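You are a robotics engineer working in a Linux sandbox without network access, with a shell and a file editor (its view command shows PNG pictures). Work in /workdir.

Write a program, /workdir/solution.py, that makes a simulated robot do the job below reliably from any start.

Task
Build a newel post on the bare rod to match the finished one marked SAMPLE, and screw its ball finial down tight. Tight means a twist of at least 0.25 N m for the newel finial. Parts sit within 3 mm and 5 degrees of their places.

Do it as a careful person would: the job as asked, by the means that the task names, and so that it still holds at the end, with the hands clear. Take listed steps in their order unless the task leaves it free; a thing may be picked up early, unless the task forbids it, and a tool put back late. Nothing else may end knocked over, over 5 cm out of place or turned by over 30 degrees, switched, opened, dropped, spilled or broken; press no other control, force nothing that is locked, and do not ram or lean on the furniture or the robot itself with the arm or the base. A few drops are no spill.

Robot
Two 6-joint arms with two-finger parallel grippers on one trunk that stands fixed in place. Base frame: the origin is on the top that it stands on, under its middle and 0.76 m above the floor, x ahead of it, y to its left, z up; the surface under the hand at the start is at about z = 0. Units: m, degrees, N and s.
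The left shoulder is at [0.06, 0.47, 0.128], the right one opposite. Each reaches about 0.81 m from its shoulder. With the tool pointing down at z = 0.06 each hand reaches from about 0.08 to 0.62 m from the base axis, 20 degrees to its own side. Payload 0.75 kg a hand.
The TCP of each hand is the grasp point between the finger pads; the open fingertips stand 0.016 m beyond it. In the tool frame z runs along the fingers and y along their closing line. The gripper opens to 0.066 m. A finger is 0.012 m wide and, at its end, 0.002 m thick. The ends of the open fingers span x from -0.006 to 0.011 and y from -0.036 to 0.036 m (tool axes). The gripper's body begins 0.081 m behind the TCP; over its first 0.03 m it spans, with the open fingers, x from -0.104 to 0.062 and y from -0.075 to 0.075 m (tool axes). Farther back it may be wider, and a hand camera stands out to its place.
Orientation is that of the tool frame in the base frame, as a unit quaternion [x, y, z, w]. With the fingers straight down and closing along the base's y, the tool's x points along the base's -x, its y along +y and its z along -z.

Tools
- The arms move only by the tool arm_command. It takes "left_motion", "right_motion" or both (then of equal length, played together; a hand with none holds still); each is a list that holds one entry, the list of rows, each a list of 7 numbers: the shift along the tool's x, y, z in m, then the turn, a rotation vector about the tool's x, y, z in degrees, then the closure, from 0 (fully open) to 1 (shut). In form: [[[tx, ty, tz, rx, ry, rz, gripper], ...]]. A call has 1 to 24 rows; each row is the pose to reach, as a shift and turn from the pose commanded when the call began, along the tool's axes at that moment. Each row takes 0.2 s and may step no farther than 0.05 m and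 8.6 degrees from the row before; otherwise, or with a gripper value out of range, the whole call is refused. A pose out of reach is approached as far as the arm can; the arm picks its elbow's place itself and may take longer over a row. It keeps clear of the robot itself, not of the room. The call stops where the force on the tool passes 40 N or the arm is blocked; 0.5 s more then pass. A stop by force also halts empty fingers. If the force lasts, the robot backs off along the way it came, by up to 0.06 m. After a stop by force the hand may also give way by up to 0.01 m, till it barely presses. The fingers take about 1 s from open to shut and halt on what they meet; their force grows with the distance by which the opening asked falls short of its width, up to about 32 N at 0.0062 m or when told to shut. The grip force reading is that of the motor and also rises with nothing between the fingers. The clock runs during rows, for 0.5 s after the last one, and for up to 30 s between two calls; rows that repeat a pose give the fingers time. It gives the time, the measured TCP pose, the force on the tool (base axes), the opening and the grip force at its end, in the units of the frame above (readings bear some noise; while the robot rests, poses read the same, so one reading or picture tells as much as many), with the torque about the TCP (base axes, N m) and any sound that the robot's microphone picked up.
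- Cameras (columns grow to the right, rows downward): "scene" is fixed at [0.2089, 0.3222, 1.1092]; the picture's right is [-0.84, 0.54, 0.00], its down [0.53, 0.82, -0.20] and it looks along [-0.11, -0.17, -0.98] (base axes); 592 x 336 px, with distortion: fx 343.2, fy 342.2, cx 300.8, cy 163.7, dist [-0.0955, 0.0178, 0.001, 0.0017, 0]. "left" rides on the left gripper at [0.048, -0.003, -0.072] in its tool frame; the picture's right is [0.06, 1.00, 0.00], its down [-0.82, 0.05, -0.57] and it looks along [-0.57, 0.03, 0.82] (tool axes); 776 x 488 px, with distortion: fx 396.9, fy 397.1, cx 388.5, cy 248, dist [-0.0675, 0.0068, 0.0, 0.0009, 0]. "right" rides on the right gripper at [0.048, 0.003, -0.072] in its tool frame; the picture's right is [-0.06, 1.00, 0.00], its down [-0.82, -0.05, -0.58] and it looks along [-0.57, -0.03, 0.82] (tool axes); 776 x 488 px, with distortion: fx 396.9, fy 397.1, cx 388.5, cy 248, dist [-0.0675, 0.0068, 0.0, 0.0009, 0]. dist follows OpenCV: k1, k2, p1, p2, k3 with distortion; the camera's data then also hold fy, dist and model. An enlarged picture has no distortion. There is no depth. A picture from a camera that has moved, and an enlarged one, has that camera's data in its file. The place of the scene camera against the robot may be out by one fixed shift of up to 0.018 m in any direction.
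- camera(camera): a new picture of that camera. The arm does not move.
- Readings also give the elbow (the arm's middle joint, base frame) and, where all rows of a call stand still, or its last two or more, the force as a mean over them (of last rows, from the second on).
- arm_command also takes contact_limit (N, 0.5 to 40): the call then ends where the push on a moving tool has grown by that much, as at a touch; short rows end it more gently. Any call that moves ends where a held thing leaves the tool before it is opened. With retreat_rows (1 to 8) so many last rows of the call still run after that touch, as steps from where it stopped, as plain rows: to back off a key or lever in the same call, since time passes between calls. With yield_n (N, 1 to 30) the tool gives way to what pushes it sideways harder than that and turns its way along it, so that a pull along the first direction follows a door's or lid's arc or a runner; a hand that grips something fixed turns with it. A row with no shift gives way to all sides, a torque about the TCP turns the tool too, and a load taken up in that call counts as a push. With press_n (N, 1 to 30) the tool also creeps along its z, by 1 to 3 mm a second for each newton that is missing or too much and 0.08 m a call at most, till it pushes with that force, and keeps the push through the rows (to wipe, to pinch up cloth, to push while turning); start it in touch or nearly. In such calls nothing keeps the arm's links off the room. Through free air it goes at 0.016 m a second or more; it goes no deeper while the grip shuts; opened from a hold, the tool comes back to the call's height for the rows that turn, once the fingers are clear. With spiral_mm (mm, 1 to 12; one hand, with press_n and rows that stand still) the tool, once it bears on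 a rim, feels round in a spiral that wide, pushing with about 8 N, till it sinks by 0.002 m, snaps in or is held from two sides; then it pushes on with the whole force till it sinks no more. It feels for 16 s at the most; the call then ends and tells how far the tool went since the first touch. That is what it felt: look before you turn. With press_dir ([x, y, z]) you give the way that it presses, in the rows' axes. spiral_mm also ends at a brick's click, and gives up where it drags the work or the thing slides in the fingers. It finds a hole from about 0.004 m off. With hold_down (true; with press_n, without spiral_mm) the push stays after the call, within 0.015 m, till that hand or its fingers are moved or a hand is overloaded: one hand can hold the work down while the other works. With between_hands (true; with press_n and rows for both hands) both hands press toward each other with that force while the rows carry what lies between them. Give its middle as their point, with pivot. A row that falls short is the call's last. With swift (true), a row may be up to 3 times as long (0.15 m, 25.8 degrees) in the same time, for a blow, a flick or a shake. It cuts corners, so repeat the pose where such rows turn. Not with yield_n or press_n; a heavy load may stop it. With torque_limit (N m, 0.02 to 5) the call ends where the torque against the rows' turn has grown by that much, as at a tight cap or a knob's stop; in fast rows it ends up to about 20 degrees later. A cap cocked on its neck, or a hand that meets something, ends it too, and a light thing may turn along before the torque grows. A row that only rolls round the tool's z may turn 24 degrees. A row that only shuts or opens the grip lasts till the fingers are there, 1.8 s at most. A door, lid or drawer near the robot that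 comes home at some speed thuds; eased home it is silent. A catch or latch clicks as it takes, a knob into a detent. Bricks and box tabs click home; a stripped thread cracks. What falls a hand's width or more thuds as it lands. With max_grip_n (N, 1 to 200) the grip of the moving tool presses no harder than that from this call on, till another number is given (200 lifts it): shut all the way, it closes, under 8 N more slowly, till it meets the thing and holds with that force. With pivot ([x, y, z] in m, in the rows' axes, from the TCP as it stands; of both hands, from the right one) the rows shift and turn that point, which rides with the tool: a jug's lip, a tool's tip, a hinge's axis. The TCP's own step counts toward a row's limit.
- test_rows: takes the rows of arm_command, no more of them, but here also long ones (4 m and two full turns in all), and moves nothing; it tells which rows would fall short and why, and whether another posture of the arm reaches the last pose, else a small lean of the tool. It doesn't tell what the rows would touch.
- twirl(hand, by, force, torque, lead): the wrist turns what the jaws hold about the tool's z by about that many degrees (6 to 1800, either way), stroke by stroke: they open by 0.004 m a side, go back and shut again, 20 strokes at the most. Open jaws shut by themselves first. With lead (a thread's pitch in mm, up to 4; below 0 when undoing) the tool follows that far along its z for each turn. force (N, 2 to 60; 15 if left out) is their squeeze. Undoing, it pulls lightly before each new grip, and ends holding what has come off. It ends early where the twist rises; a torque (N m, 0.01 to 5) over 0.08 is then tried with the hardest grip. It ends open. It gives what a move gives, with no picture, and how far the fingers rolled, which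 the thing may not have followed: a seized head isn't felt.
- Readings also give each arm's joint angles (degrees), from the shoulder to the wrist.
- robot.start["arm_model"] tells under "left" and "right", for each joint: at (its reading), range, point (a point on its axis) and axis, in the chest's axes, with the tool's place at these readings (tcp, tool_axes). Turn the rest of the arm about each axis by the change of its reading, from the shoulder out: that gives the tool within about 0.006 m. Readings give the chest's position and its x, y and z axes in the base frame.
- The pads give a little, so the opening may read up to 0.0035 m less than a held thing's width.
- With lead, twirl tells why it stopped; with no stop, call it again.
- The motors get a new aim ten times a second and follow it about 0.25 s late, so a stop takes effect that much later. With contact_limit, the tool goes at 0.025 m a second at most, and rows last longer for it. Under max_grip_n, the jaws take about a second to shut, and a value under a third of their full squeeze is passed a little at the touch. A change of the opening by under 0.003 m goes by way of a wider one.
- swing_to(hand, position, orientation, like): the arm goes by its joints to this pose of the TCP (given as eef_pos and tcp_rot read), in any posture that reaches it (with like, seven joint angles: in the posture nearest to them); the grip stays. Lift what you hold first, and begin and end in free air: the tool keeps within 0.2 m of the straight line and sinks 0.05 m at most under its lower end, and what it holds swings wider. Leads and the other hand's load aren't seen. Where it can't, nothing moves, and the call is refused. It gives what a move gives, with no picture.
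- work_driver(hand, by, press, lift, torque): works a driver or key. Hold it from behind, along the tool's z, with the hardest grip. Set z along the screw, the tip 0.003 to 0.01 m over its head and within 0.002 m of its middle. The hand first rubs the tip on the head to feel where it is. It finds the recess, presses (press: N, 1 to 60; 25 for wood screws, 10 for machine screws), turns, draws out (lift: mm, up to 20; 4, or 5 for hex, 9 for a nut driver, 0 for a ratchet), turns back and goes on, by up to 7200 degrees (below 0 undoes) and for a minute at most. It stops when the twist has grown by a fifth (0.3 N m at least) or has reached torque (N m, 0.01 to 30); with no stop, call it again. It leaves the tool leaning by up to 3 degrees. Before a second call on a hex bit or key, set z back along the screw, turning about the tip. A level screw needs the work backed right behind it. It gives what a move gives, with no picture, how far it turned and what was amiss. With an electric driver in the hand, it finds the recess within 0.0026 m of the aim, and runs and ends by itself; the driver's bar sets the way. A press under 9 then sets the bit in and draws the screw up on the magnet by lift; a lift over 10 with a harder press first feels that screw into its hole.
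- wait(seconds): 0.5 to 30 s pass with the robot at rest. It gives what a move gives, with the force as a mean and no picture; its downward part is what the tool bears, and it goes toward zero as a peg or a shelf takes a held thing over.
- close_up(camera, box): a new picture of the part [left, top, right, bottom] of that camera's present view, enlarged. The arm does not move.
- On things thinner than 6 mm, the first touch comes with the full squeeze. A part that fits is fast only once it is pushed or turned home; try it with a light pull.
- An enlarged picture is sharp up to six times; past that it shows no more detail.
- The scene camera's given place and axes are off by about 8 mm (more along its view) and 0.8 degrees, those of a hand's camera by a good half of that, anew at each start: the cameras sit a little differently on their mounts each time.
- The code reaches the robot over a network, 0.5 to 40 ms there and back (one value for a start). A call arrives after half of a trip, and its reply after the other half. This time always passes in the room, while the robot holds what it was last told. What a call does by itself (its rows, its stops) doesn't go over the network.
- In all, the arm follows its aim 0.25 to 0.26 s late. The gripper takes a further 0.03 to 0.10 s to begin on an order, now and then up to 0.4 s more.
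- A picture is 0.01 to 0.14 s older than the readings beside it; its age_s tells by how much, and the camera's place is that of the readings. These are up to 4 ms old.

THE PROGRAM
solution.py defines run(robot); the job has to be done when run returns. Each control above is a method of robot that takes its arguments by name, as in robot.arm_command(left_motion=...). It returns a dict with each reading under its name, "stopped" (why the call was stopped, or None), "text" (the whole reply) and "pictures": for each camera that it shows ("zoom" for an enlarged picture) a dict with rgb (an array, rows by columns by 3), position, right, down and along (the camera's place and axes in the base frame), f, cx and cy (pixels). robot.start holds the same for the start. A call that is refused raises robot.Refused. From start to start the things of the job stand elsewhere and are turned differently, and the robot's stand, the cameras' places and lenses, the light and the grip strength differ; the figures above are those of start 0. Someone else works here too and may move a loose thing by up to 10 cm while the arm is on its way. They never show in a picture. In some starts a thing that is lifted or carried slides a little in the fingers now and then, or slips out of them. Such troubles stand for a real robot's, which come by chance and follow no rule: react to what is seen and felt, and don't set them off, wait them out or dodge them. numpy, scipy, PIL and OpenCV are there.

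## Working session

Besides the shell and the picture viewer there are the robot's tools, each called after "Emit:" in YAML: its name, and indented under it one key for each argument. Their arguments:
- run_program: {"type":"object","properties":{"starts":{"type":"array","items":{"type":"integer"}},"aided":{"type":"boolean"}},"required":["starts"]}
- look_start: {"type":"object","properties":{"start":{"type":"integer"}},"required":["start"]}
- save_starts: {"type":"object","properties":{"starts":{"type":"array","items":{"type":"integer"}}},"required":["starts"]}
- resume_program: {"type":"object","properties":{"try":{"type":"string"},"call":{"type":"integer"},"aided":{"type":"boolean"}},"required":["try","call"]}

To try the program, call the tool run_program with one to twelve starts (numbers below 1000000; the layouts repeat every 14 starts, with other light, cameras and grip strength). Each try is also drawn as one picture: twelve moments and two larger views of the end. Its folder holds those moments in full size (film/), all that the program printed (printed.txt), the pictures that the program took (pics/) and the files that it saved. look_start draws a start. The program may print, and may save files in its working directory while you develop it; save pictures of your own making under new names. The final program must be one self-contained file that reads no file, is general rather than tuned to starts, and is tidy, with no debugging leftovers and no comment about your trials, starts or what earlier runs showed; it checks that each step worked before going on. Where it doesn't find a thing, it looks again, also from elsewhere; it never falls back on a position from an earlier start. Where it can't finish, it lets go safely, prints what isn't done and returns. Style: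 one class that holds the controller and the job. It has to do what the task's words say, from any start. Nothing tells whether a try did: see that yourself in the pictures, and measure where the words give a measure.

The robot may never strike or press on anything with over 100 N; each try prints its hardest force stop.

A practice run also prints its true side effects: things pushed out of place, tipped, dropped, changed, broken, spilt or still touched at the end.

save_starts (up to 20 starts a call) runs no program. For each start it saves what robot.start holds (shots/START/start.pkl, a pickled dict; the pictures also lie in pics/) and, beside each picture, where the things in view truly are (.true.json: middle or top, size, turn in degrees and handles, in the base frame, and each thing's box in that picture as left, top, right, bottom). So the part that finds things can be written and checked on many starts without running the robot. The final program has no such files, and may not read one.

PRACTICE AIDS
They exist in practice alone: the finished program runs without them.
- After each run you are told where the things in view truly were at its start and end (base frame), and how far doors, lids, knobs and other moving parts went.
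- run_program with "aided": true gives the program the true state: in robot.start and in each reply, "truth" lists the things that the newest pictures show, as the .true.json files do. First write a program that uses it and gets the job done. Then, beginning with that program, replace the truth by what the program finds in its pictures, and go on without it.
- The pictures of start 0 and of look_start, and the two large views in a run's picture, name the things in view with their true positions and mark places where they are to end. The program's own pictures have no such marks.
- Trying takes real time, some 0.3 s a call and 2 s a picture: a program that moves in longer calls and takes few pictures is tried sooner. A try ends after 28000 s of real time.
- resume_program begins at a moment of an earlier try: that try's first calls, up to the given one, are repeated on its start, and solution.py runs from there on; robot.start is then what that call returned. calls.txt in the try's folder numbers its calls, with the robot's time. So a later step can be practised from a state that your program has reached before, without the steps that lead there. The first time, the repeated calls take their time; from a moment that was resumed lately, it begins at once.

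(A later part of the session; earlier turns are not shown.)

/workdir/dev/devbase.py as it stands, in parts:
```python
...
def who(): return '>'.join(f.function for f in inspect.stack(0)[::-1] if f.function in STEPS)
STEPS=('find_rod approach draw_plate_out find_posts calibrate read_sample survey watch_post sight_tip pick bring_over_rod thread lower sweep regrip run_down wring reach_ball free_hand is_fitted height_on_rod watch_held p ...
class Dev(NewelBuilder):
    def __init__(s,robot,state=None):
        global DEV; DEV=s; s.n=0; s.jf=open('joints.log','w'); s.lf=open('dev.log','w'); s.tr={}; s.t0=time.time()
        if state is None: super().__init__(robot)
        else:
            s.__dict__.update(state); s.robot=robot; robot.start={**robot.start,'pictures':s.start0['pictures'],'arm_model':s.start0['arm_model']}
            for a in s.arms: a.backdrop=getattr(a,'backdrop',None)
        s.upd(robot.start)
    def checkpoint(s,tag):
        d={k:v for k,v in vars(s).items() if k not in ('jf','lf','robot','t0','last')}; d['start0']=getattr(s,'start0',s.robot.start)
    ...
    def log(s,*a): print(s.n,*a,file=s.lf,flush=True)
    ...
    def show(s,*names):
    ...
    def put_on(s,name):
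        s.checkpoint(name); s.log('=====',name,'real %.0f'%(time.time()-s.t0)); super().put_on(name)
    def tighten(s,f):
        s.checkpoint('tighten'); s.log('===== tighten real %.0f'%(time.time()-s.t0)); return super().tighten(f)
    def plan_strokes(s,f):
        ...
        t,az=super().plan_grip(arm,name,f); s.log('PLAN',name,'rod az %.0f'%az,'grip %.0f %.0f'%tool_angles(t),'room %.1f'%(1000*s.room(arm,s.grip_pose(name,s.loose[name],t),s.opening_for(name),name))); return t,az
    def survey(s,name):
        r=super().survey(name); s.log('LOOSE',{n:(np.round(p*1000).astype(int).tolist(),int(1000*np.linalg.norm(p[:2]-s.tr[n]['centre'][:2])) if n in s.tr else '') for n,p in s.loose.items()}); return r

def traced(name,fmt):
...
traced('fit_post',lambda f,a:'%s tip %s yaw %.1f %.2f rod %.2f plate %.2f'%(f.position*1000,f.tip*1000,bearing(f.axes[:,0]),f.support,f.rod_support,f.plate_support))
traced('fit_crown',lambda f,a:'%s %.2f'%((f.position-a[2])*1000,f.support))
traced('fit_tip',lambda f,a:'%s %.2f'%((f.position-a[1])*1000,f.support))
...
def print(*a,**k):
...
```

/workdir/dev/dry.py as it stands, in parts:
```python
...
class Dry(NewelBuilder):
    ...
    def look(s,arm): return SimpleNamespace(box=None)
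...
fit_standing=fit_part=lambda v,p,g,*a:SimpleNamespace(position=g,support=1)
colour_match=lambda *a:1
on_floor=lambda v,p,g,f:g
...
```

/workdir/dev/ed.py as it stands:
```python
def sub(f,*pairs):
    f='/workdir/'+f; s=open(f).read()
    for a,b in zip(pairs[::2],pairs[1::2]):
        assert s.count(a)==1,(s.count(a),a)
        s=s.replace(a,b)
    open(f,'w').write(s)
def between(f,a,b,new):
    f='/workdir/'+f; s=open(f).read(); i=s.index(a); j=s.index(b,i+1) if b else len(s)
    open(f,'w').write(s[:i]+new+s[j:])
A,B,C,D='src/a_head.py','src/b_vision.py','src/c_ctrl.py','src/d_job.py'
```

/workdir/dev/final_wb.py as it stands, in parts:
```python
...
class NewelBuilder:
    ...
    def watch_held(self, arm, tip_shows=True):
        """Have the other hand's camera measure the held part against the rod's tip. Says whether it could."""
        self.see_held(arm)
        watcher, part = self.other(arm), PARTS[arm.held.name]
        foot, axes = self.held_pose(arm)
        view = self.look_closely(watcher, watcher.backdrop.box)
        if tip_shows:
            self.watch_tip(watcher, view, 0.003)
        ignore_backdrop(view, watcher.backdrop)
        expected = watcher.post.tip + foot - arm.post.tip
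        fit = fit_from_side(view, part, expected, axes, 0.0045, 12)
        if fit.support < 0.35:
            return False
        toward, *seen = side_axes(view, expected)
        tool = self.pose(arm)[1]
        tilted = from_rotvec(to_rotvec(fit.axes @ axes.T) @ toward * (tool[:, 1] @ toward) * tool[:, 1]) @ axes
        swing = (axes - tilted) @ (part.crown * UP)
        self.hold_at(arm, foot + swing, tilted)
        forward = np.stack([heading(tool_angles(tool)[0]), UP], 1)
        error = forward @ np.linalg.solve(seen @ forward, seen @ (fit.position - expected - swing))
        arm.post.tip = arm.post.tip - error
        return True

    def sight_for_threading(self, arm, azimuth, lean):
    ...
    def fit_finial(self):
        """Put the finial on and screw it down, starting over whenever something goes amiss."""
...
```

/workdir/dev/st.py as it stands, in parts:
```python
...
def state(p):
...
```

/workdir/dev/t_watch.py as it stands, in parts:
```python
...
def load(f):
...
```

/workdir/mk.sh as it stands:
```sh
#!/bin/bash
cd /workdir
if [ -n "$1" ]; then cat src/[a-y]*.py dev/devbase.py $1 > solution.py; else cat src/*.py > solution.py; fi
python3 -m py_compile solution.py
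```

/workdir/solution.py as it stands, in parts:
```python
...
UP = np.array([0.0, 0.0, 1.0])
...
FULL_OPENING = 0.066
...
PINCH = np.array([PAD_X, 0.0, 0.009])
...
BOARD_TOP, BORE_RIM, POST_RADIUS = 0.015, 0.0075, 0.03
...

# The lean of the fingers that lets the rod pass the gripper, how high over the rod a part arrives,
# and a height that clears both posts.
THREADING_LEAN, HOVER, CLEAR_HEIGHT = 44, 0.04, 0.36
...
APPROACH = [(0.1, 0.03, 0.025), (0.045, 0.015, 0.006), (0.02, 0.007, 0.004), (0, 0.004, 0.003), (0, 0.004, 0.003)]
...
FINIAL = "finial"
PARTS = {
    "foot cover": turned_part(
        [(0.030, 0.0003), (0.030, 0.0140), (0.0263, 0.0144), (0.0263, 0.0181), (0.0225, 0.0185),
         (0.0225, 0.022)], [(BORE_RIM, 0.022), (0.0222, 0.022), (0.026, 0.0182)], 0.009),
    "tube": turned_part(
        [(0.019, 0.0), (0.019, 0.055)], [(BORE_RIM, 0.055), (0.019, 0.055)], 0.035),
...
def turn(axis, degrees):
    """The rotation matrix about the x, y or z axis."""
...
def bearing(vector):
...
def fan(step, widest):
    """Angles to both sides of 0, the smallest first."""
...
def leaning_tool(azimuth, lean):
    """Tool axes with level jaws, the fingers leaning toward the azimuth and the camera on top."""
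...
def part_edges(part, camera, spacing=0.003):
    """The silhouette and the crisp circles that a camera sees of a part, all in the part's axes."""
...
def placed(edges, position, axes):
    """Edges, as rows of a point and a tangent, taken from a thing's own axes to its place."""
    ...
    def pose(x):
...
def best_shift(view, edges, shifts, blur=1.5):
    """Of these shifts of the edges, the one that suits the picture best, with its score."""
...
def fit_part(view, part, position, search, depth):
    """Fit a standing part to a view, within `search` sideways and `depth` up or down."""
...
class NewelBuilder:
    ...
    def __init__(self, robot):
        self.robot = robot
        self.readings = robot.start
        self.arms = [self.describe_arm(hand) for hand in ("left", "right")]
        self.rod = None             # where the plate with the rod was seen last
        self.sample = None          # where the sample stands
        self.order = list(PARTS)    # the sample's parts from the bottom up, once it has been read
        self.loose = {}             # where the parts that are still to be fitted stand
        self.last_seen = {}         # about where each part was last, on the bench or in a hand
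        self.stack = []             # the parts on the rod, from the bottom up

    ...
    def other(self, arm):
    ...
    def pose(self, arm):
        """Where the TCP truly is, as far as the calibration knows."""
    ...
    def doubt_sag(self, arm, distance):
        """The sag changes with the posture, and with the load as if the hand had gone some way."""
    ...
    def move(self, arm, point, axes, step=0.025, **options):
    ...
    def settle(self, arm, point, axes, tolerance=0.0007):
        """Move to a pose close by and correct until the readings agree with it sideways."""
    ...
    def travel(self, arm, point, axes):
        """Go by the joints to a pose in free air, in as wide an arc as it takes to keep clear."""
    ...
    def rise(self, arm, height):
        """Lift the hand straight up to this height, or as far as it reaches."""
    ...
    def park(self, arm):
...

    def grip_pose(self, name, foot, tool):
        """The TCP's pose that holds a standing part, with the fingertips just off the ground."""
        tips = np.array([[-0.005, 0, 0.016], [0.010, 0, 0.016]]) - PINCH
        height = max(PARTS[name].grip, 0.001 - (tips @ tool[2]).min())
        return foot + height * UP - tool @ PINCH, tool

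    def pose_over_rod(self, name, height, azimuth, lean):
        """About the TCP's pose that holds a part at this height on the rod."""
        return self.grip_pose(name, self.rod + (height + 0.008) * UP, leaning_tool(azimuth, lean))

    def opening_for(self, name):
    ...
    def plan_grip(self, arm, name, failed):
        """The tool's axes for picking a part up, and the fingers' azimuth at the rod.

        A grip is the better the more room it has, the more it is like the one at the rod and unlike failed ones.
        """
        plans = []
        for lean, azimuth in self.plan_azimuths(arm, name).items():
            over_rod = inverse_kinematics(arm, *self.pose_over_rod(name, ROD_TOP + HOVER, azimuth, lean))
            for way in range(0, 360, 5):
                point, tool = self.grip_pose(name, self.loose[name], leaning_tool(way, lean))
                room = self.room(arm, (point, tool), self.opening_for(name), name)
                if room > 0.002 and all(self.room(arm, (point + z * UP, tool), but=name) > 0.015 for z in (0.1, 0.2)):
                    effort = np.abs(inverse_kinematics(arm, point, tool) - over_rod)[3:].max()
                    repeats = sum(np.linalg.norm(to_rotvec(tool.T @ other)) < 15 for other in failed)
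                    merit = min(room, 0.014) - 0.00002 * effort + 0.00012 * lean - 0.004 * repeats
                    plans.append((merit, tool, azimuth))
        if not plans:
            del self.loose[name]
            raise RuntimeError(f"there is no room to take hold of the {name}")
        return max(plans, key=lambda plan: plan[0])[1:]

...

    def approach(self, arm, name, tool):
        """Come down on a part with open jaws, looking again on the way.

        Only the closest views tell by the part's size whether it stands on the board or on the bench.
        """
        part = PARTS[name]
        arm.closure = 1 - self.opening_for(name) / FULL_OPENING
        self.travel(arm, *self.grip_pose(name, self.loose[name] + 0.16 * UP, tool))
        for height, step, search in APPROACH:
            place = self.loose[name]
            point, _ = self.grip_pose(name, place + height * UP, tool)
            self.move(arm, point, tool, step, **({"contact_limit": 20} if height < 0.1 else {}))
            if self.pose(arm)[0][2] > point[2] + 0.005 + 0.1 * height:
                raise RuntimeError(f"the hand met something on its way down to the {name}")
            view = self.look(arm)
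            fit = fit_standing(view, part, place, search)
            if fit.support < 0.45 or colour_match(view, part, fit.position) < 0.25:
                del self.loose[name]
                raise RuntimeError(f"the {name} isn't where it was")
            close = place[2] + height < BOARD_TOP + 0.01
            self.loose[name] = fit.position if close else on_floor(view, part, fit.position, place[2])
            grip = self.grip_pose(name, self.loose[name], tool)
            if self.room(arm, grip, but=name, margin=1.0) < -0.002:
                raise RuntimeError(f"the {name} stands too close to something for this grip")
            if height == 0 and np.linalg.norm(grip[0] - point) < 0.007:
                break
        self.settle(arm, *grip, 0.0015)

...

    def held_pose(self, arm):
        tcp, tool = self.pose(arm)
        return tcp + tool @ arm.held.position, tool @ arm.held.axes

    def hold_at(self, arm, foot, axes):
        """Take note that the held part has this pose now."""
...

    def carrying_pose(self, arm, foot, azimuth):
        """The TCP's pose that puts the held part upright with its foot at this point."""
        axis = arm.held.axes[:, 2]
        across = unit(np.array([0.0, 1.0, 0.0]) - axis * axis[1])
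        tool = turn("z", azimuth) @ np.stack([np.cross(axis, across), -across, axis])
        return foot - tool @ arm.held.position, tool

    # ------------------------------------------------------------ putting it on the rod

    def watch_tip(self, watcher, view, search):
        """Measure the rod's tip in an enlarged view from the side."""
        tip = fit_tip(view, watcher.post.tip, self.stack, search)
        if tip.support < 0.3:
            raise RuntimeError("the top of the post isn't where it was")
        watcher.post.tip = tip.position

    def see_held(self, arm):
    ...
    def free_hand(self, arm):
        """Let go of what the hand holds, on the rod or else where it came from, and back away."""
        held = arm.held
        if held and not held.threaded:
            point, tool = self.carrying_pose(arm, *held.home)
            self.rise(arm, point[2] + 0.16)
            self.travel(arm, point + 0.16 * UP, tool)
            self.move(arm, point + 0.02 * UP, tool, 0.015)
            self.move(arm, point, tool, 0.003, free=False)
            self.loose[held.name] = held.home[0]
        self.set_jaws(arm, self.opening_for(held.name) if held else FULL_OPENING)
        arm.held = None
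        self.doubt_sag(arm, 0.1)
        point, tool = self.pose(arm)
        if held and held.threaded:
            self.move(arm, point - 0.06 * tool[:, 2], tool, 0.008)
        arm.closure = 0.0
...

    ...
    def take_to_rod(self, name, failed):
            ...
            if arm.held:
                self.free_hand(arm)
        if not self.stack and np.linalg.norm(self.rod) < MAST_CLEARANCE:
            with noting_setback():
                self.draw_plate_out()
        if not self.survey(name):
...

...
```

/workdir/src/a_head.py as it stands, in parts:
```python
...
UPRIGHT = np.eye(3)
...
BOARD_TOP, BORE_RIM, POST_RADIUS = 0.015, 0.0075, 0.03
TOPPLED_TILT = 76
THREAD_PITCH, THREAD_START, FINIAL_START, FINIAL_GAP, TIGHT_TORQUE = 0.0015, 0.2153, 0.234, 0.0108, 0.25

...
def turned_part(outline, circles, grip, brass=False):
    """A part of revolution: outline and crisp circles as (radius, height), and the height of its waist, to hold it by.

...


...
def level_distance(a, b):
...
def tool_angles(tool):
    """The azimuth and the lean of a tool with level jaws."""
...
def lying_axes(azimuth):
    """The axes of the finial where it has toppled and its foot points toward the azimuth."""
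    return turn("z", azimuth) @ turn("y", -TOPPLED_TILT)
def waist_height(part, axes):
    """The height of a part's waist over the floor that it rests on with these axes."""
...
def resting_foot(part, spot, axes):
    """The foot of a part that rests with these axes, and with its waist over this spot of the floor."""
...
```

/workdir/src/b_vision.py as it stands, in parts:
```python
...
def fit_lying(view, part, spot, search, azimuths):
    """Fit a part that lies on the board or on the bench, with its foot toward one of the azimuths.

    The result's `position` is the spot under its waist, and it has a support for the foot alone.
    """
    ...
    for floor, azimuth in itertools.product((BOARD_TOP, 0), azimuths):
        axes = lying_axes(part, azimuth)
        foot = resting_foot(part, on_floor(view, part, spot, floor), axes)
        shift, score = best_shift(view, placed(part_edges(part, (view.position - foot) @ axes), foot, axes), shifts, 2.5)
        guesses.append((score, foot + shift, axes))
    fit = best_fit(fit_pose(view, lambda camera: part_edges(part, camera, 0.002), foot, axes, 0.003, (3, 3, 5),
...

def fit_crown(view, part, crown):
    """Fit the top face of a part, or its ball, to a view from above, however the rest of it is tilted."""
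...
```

```bash
cd /workdir && python3 - <<'E'
exec(open('/workdir/dev/ed.py').read())
sub(A,'TOPPLED_TILT = 76\n','',
'''# The lean of the fingers that lets''','''# How far the finial tilts where it has toppled and rests on its ball and the rim of its foot.
TOPPLED_TILT = 76

# The lean of the fingers that lets''',
'''"""The axes of the finial where it has toppled and its foot points toward the azimuth."""''','''"""The axes of a toppled finial whose foot points toward the azimuth."""''',
'''and the height of its waist, to hold it by.''','''and the height of the waist to hold it by.''')
sub(B,'axes = lying_axes(part, azimuth)','axes = lying_axes(azimuth)',
'''        shift, score = best_shift(view, placed(part_edges(part, (view.position - foot) @ axes), foot, axes), shifts, 2.5)
''','''        edges = placed(part_edges(part, (view.position - foot) @ axes), foot, axes)
        shift, score = best_shift(view, edges, shifts, 2.5)
''','''    """Fit a part that lies on the board or on the bench, with its foot toward one of the azimuths.

    The result's `position` is the spot under its waist, and it has a support for the foot alone.''','''    """Fit a finial that lies on the board or on the bench, with its foot toward one of the azimuths.

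    The result's `position` is the spot under its ball, and it has a support for the foot alone.''')
sub(C,'''        self.last_seen = {} ''','''        self.toppled = None         # the way that the finial's foot points, once it is seen to lie on its side
        self.stands = []            # the spots where parts have stood, which are thus level
        self.last_seen = {} ''')
between(D,"    def grip_pose(","    def pose_over_rod(",'''    def grip_pose(self, name, spot, tool, axes=UPRIGHT):
        """The TCP's pose that holds a part which rests with these axes, with the fingertips just off the ground."""
        tips = np.array([[-0.005, 0, 0.016], [0.010, 0, 0.016]]) - PINCH
        height = max(waist_height(PARTS[name], axes), 0.001 - (tips @ tool[2]).min())
        return spot + height * UP - tool @ PINCH, tool

    def room_to_grip(self, arm, name, spot, tool, axes=UPRIGHT):
        """The room round such a grip, or 0 if the hand can't come down to it."""
        point, _ = self.grip_pose(name, spot, tool, axes)
        room = self.room(arm, (point, tool), self.opening_for(name), name)
        clear = room > 0.002 and all(self.room(arm, (point + z * UP, tool), but=name) > 0.015 for z in (0.1, 0.2))
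        return room if clear else 0.0

''')
sub(D,'''                point, tool = self.grip_pose(name, self.loose[name], leaning_tool(way, lean))
                room = self.room(arm, (point, tool), self.opening_for(name), name)
                if room > 0.002 and all(self.room(arm, (point + z * UP, tool), but=name) > 0.015 for z in (0.1, 0.2)):
''','''                point, tool = self.grip_pose(name, self.loose[name], leaning_tool(way, lean))
                room = self.room_to_grip(arm, name, self.loose[name], tool)
                if room:
''')
between(D,"    def approach(","    def held_pose(",'''    def see_part(self, view, name, search, axes):
        """Fit a loose part, which rests with these axes, to a view from above."""
        part, place = PARTS[name], self.loose[name]
        if axes is UPRIGHT:
            fit = fit_standing(view, part, place, search)
        else:
            fit = fit_lying(view, part, place, search, [bearing(-axes[:, 2])])
        if fit.support < 0.45 or colour_match(view, part, fit.position) < 0.25:
            del self.loose[name]
            raise RuntimeError(f"the {name} isn't where it was")
        return fit

    def check_finial_stands(self, view, standing):
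        """From above a toppled finial looks like a standing one, but for the foot beside its ball."""
        lying = fit_lying(view, PARTS[FINIAL], standing.position, 0.004, range(0, 360, 10))
        if lying.foot_support > max(0.5, 0.75 * standing.support):
            self.toppled = bearing(-lying.axes[:, 2])
            self.loose[FINIAL] = on_floor(view, PARTS[FINIAL], lying.position, BOARD_TOP)
            raise RuntimeError("the finial lies on its side")

    def approach(self, arm, name, tool, axes):
        """Come down on a part with open jaws, looking again on the way.

        Only the closest views tell by the part's size whether it rests on the board or on the bench.
        """
        arm.closure = 1 - self.opening_for(name) / FULL_OPENING
        self.travel(arm, *self.grip_pose(name, self.loose[name] + 0.16 * UP, tool, axes))
        for stage, (height, step, search) in enumerate(APPROACH):
            place = self.loose[name]
            point, _ = self.grip_pose(name, place + height * UP, tool, axes)
            self.move(arm, point, tool, step, **({"contact_limit": 20} if stage else {}))
            if self.pose(arm)[0][2] > point[2] + 0.005 + 0.1 * height:
                raise RuntimeError(f"the hand met something on its way down to the {name}")
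            view = self.look(arm)
            fit = self.see_part(view, name, search, axes)
            if name == FINIAL and axes is UPRIGHT and not stage:
                self.check_finial_stands(view, fit)
            close = place[2] + height < BOARD_TOP + 0.01
            self.loose[name] = fit.position if close else on_floor(view, PARTS[name], fit.position, place[2])
            grip = self.grip_pose(name, self.loose[name], tool, axes)
            if self.room(arm, grip, but=name, margin=1.0) < -0.002:
                raise RuntimeError(f"the {name} is too close to something for this grip")
            if height == 0 and np.linalg.norm(grip[0] - point) < 0.007:
                break
        self.settle(arm, *grip, 0.0015)

    def pick(self, arm, name, tool, axes=UPRIGHT):
        """Take hold of a part that rests with these axes, and lift it."""
        part = PARTS[name]
        self.approach(arm, name, tool, axes)
        width = self.grip(arm, name, part.radius)
        spot = self.loose.pop(name)
        if axes is UPRIGHT:
            spot = fit_part(self.look(arm), part, spot, 0.004, 0.004).position
            self.stands.append(spot)
        arm.held = SimpleNamespace(name=name, width=width, home=(spot, axes), threaded=False)
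        self.hold_at(arm, resting_foot(part, spot, axes), axes)
        self.doubt_sag(arm, 0.1)
        self.rise(arm, spot[2] + 0.18)

''')
sub(D,'''    # ------------------------------------------------------------ putting it on the rod
''','''    # ------------------------------------------------------------ standing a toppled finial up

    def plan_righting(self, foot_way):
        """The arm and the tool's axes for picking the toppled finial up, and the stand and axes to set it down with.

        If no grip lets a hand stand it up, it is laid down again with its foot toward a better side.
        """
        def room_at_stand(stand, spin):
            tools = [turn("z", spin) @ attitude @ lying.T @ tool]
            if attitude is lying:
                tools.append(leaning_tool(foot_way + spin, THREADING_LEAN))
            return min(self.room_to_grip(arm, FINIAL, stand, other, attitude) for other in tools)

        lying, grips = lying_axes(foot_way), []
        for arm, side, skew, lean in itertools.product(self.arms, (0, 180), fan(10, 30), (THREADING_LEAN, 35, 25, 5)):
            tool = leaning_tool(foot_way + side + skew, lean)
            room = self.room_to_grip(arm, FINIAL, self.loose[FINIAL], tool, lying)
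            if room:
                grips.append((min(room, 0.014) + 0.00012 * (lean - abs(skew)), arm, tool))
        for attitude, (_, arm, tool) in itertools.product((UPRIGHT, lying), sorted(grips, key=lambda grip: -grip[0])):
            stand, spin = max(itertools.product(self.stands, range(0, 360, 15)), key=lambda way: room_at_stand(*way))
            if room_at_stand(stand, spin) > 0.012:
                return arm, tool, (stand, turn("z", spin) @ attitude)
        raise RuntimeError("there is no room to take hold of the toppled finial")

    def right_finial(self):
        """Pick the toppled finial up by its ball and set it down on a level spot, on its foot if the hand can."""
        foot_way, self.toppled = self.toppled, None
        arm, tool, home = self.plan_righting(foot_way)
        self.park(self.other(arm))
        try:
            self.pick(arm, FINIAL, tool, lying_axes(foot_way))
            arm.held.home = home
        finally:
            self.free_hand(arm)

    # ------------------------------------------------------------ putting it on the rod
''','''        """Let go of what the hand holds, on the rod or else where it came from, and back away."""
        held = arm.held
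        if held and not held.threaded:
            point, tool = self.carrying_pose(arm, *held.home)
''','''        """Let go of what the hand holds, on the rod or else at its home on the bench, and back away."""
        held = arm.held
        if held and not held.threaded:
            tool = held.home[1] @ held.axes.T
            point = resting_foot(PARTS[held.name], *held.home) - tool @ held.position
''','''            self.move(arm, point, tool, 0.003, free=False)
            self.loose[held.name] = held.home[0]
''','''            self.move(arm, point - 0.004 * UP, tool, 0.003, free=False)
            self.loose[held.name] = self.last_seen[held.name] = held.home[0]
''','''                self.free_hand(arm)
        if not self.stack and''','''                self.free_hand(arm)
        if self.toppled is not None:
            self.right_finial()
        if not self.stack and''')
E
./mk.sh && awk 'length>120' solution.py; cat dev/st.py; cat dev/dry.py | head -40; grep -h -B0 "fit_from_side" runs/03[1-6]*/dev.log | head -3
```

```text
# load a checkpoint offline: d=state('024_start5/state_314')
import sys,glob,pickle,re
exec(''.join(open(f).read() for f in sorted(glob.glob('/workdir/src/[a-y]*.py'))))
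np.set_printoptions(precision=1,suppress=True,linewidth=170)
def state(p):
    s=pickle.load(open(glob.glob('/workdir/runs/'+p+'*')[0],'rb')); d=NewelBuilder.__new__(NewelBuilder); d.__dict__.update(s); d.robot=SimpleNamespace(start=s['start0']); return d
# kinematic dry run with a perfect robot and perfect eyes: shows dead ends of the planning
exec(open('/workdir/dev/st.py').read())
from multiprocessing import Pool
import collections,traceback,io
class Dry(NewelBuilder):
    def joints(s,arm): return arm.q
    def reading(s,arm,name): return np.array(arm.held.width if arm.held else (1-arm.closure)*FULL_OPENING)
    def follow(s,arm,path,free=True,**o):
        for p in path:
            q=inverse_kinematics(arm,*p)
            if q is None: raise RuntimeError('cannot reach %s in %s'%(np.round(p[0],3),where()))
            if np.abs(q-arm.q).max()>60: s.notes.append('JUMP %s'%where())
            arm.q=q
            body=np.vstack([HAND_BODY,finger_points(.05)])@p[1].T+p[0]
            g=min(gap_to_posts(body,ROBOT_POSTS),gap_to_posts(link_points(arm,q),ROBOT_POSTS[:3])-LINK_RADIUS)
            if g<0.002: s.notes.append('MAST %s'%where())
        if arm.held: s.last_seen[arm.held.name]=path[-1][0]
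        return 'torque_limit' in o
    def set_jaws(s,arm,opening,force=200):
        arm.closure=float(np.clip(1-opening/FULL_OPENING,0,1)); return .009 if 'draw_plate' in where() else 2*PARTS[s.now].radius-.001
    def look(s,arm): return SimpleNamespace(box=None)
    def look_closely(s,arm,box): return s.look(arm)
    def box_around(s,*a): return None
    def look_over(s,spot,twist): return s.look_down(s.nearest_arm(spot),spot*[1,1,0],.38,40,twist)
    def check_loose(s,v): global TRUE; TRUE=s.true
    def sight_post(s,arm,view,proof):
        arm.post=SimpleNamespace(position=s.rod.copy(),tip=s.rod+ROD_TOP*UP,axes=np.eye(3)); return True
    def watch_tip(s,*a): pass
    def watch_held(s,*a,**k): return True
    def see_ball(s,*a): pass
    def height_on_rod(s,w,name): return .009 if name==FINIAL and not s.wrung else 0
    def twist(s,p): s.tw+=.06; s.wrung=True; return s.tw
    def run_down(s,plan,gap,force):
        for z in (0,.009):
            s.loose[FINIAL]=s.loose[FINIAL]-z*UP; s.centre_on_ball(plan,plan.first); s.set_jaws(plan.arm,0); s.sweep(plan,plan.last,24,.002); s.set_jaws(plan.arm,.06)
def where(): return '>'.join(f.name for f in traceback.extract_stack() if f.name in vars(NewelBuilder) and f.name not in('follow','move','put_on','take_to_rod','__init__','run'))
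find_parts=lambda v,c,*a:{n:(1,TRUE[n]) for n in c}
mask_post=lambda *a:None
fit_standing=fit_part=lambda v,p,g,*a:SimpleNamespace(position=g,support=1)
colour_match=lambda *a:1
55 fit_from_side [-0.6  0.7 -0.2] [-0.2 -0.5 -0. ] 0.66 col 1.0
--
58 fit_from_side [-0.2  0.7 -0.3] [-0.3 -0.4 -0. ] 0.68 col 1.0
```

```bash
cd /workdir && python3 - <<'E'
exec(open('/workdir/dev/ed.py').read())
sub(D,'''        foot_way, self.toppled = self.toppled, None
        arm, tool, home = self.plan_righting(foot_way)
        self.park(self.other(arm))
''','''        foot_way, self.toppled = self.toppled, None
        for arm in self.arms:
            self.park(arm)
        arm, tool, home = self.plan_righting(foot_way)
''')
import glob,re,numpy as np
rows=[]
for f in sorted(glob.glob('/workdir/runs/03[1-6]*/dev.log')+glob.glob('/workdir/runs/046*/dev.log')):
    s=open(f).read()
    if '===== finial' not in s: continue
    s=s.split('===== finial')[1].split('===== tighten')[0].split('\n')
    sup=[float(re.search(r'\] ([\d.]+) col',l).group(1)) for l,n in zip(s,s[1:]) if 'fit_from_side' in l and 'WATCH' in n]
    cr=[float(l.split()[-1]) for l in s if 'fit_crown' in l]
    if sup: rows.append((min(sup),f[14:27],sup,min(cr)))
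for r in sorted(rows)[:12]: print(r)
print(len(rows),np.percentile([r[0] for r in rows],[25,50,75]))
E
```

```text
(0.15, '031_start25/d', [0.24, 0.15, 0.21, 0.69, 0.62], 0.43)
(0.2, '046_start1076', [0.2, 0.71, 0.76], 0.49)
(0.31, '046_start1117', [0.41, 0.31, 0.39], 0.85)
(0.33, '046_start1060', [0.4, 0.33, 0.4], 0.93)
(0.51, '036_start240/', [0.53, 0.51, 0.53], 0.91)
(0.51, '046_start1052', [0.59, 0.58, 0.51], 0.95)
(0.52, '035_start232/', [0.66, 0.52, 0.72], 0.95)
(0.53, '046_start412/', [0.53, 0.68, 0.61], 0.95)
(0.55, '032_start202/', [0.55, 0.65, 0.61], 0.93)
(0.55, '036_start239/', [0.55, 0.63, 0.64], 0.95)
(0.55, '046_start1081', [0.55, 0.72, 0.7], 0.97)
(0.57, '035_start228/', [0.57, 0.7, 0.69], 0.9)
64 [0.5875 0.63   0.67  ]
```

```bash
cd /workdir && python3 - <<'E'
exec(open('/workdir/dev/ed.py').read())
sub(D,'''        """Have the other hand's camera measure the held part against the rod's tip. Says whether it could."""''',
'''        """Have the other hand's camera measure the held part against the rod's tip. Says whether it showed clearly."""''',
'''        arm.post.tip = arm.post.tip - error
        return True
''','''        arm.post.tip = arm.post.tip - error
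        return fit.support > 0.45
''')
sub('dev/devbase.py','''            for a in s.arms: a.backdrop=getattr(a,'backdrop',None)
''','''            for a in s.arms: a.backdrop=getattr(a,'backdrop',None)
            s.__dict__.setdefault('toppled',None); s.__dict__.setdefault('stands',[p*[1,1,0]+BOARD_TOP*UP for p in state.get('first',[])])
''','''    def survey(s,name):''','''    def plan_righting(s,w):
        t=time.time(); a,tool,(st,ax)=r=super().plan_righting(w); td=ax@lying_axes(w).T@tool
        s.log('RIGHTING foot %.0f'%w,a.hand,'grip %.0f %.0f'%tool_angles(tool),'stand',st*1000,'upright' if ax[2,2]>.9 else 'lying %.0f'%bearing(-ax[:,2]),'down %.0f %.0f'%tool_angles(td),'jaw tilt %.0f'%np.degrees(np.arcsin(td[2,1])),'%.1fs'%(time.time()-t)); return r
    def survey(s,name):''','''traced('fit_crown',''','''traced('fit_lying',lambda f,a:'%s %.2f foot %.2f az %.0f'%(f.position*1000,f.support,f.foot_support,bearing(-f.axes[:,2])))
traced('fit_crown',''',"STEPS=('find_rod","STEPS=('right_finial topple find_rod")
E
cat > dev/e40.py <<'E'
class Picked(Exception): pass
class Top(Dev):
    testing=True
    def sight_for_threading(s,*a):
        if not s.testing: super().sight_for_threading(*a)
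    def bring_over_rod(s,*a):
        if s.testing: raise Picked
        super().bring_over_rod(*a)
    def topple(s,rng,region):
        arm=next(a for a in s.arms if a.held); (x0,x1),(y0,y1)=region
        for _ in range(200):
            spot=np.array([rng.uniform(x0,x1),rng.uniform(y0,y1),BOARD_TOP]); h=rng.uniform(0,360)
            if level_distance(spot,s.rod)<.11 or np.hypot(*spot[:2])<.1 or level_distance(spot,s.sample)<.11: continue
            for h in h+np.arange(0,360,37):
                ways=[(s.room_to_grip(arm,FINIAL,spot,lying_axes(h)@turn('z',k)@arm.held.axes.T,lying_axes(h)),k) for k in range(0,360,10) if abs((lying_axes(h)@turn('z',k)@arm.held.axes.T)[2,1])<.45]
                if max(ways)[0]>.01: break
            else: continue
            break
        arm.held.home=(spot,lying_axes(h)@turn('z',max(ways)[1])); s.log('TOPPLE',spot*1000,'%.0f'%(h%360)); s.free_hand(arm)
        del s.loose[FINIAL]
def run(robot):
    st=pickle.load(open(glob.glob('/workdir/runs/'+STATE+'*finial.pkl')[0],'rb'))
    first=pickle.load(open(sorted(glob.glob('/workdir/runs/'+STATE+'*tube.pkl'))[0],'rb')); st['first']=list(first['loose'].values())[:-1]
    d=Top(robot,st); rng=np.random.default_rng(SEED)
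    try:
        for k,region in enumerate(REGIONS+[None]):
            try: d.put_on(FINIAL)
            except Picked: d.show(FINIAL)
            if region is None: break
            d.topple(rng,region); d.show(FINIAL)
            if k==len(REGIONS)-1 and FINISH: d.testing=False; print('twist',d.fit_finial()); break
    except Exception as e: print('CRASH',repr(e)); d.log(traceback.format_exc())
    d.show(FINIAL); print('real %.0f'%(time.time()-d.t0))
import glob
BOARD=((0.02,.18),(.13,.30)); FRONT=((.22,.36),(-.05,.3)); MID=((.0,.3),(-.2,.1))
STATE='046_start1124/state_'; SEED=1; REGIONS=[BOARD]*5; FINISH=True
E
ls runs/046_start1124/state*; ./mk.sh dev/e40.py; awk 'length>120' src/*.py
```

```text
runs/046_start1124/state_028_foot_cover.pkl
runs/046_start1124/state_081_tube.pkl
runs/046_start1124/state_128_collar.pkl
runs/046_start1124/state_183_urn.pkl
runs/046_start1124/state_226_bead.pkl
runs/046_start1124/state_267_neck_ring.pkl
runs/046_start1124/state_313_finial.pkl
runs/046_start1124/state_354_tighten.pkl
runs/046_start1124/state_467_end.pkl
```

```bash
cd /workdir && sed -n '1,3p;311,316p' runs/046_start1124/calls.txt | cut -c1-120; grep -n "^31[1-4] " runs/046_start1124/dev.log | cut -c1-110
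```

```text
1 1.8 s arm_command
2 3.9 s arm_command
3 9.1 s arm_command
311 450.4 s arm_command
312 450.4 s camera
313 450.7 s close_up
314 453.4 s arm_command
315 453.5 s camera
316 455.9 s arm_command
355:311 is_fitted>watch_post>travel r t 450.4 p [ 286.4 -195.8  224.1] az -46 lean -34.0 F [-11.1, -3.9, -5.5]
356:312 fit_post [139.  -30.4  -1.4] tip [139.  -34.3 235.6] yaw 1.5 0.84 rod 0.54 plate 0.97
357:313 fit_from_side [-0.4  1.8 -3.9] [ 0.2 -0.2  0. ] 0.68 col 1.0
358:313 HEIGHT neck ring 1.1
359:313 ===== finial real 685
360:314 survey>survey>travel l t 453.4 p [200.2 154.3 294.5] az -105 lean 40.5 F [7.1, -8.2, 6.6] Mz -0.16 w 6
```

Emit:
resume_program:
  try: "046_start1124"
  call: 313
  aided: true

```text
start 1124: the program ran to its end; ended at 849 s after 225 calls; force stops 1, the hardest at 40 N; side effects: newel finial is still touched; picture: runs/047_start1124/film.png
truly, at the start (base frame, m): newel foot plate middle [0.132, -0.032, 0.118], turned -88.0 degrees; newel foot cover middle [0.095, 0.136, 0.026], turned -83.0 degrees; newel tube middle [0.143, 0.303, 0.043], turned -83.0 degrees; newel collar middle [0.014, 0.286, 0.023], turned -83.0 degrees; newel urn middle [0.154, 0.219, 0.045], turned -83.0 degrees; newel bead middle [0.07, 0.228, 0.038], turned -83.0 degrees; newel neck ring middle [0.015, 0.166, 0.023], turned -83.0 degrees; newel finial middle [0.175, 0.136, 0.045], turned -83.0 degrees; gear wheel middle [0.512, -0.521, 0.04], turned -90.0 degrees; cement flake middle [0.394, -0.38, 0.002], turned 29.0 degrees; cement flake middle [0.458, -0.39, 0.002], turned 71.0 degrees; cement flake middle [0.448, -0.354, 0.002], turned 48.0 degrees; cement flake middle [0.482, -0.376, 0.002], turned -57.0 degrees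; stained base cover middle [0.394, 0.487, 0.014], turned -32.0 degrees; glass clip middle [0.381, 0.454, 0.01], turned -35.0 degrees; end cap middle [0.444, 0.441, 0.009], turned 0.0 degrees
truly, at the end (base frame, m): newel foot plate middle [0.132, -0.032, 0.118], turned -88.0 degrees; newel foot cover middle [0.133, -0.032, 0.021], turned 133.0 degrees; newel tube middle [0.132, -0.032, 0.06], turned -89.0 degrees; newel collar middle [0.132, -0.032, 0.095], turned 117.0 degrees; newel urn middle [0.133, -0.032, 0.133], turned -104.0 degrees; newel bead middle [0.132, -0.032, 0.186], turned -79.0 degrees; newel neck ring middle [0.132, -0.032, 0.217], turned -89.0 degrees; newel finial middle [0.072, 0.27, 0.045], turned -45.0 degrees; newel parts board middle [0.085, 0.21, 0.008], turned -83.0 degrees; sheet offcut middle [0.252, 0.302, 0.001], turned -90.0 degrees; stone chip middle [0.291, 0.323, 0.006], turned -1.0 degrees; gate clamp middle [0.348, 0.286, 0.014], turned 176.0 degrees; gate clamp middle [0.374, 0.335, 0.026], turned -6.0 degrees; ball finial middle [0.229, 0.521, 0.031], turned 37.0 degrees; stone chip middle [0.309, 0.058, 0.005], turned -160.0 degrees; ball middle [0.196, 0.568, 0.022], turned 16.0 degrees
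Setback: the finial lies on its side.
Setback: the finial lies on its side.
Setback: the finial lies on its side.
CRASH RuntimeError('the left arm was stopped: stopped in row 9 (left hand): the force on the tool passed its limit at 40 N (the readings are from after the stop); the commanded pose is now the measured one')
real 516
```

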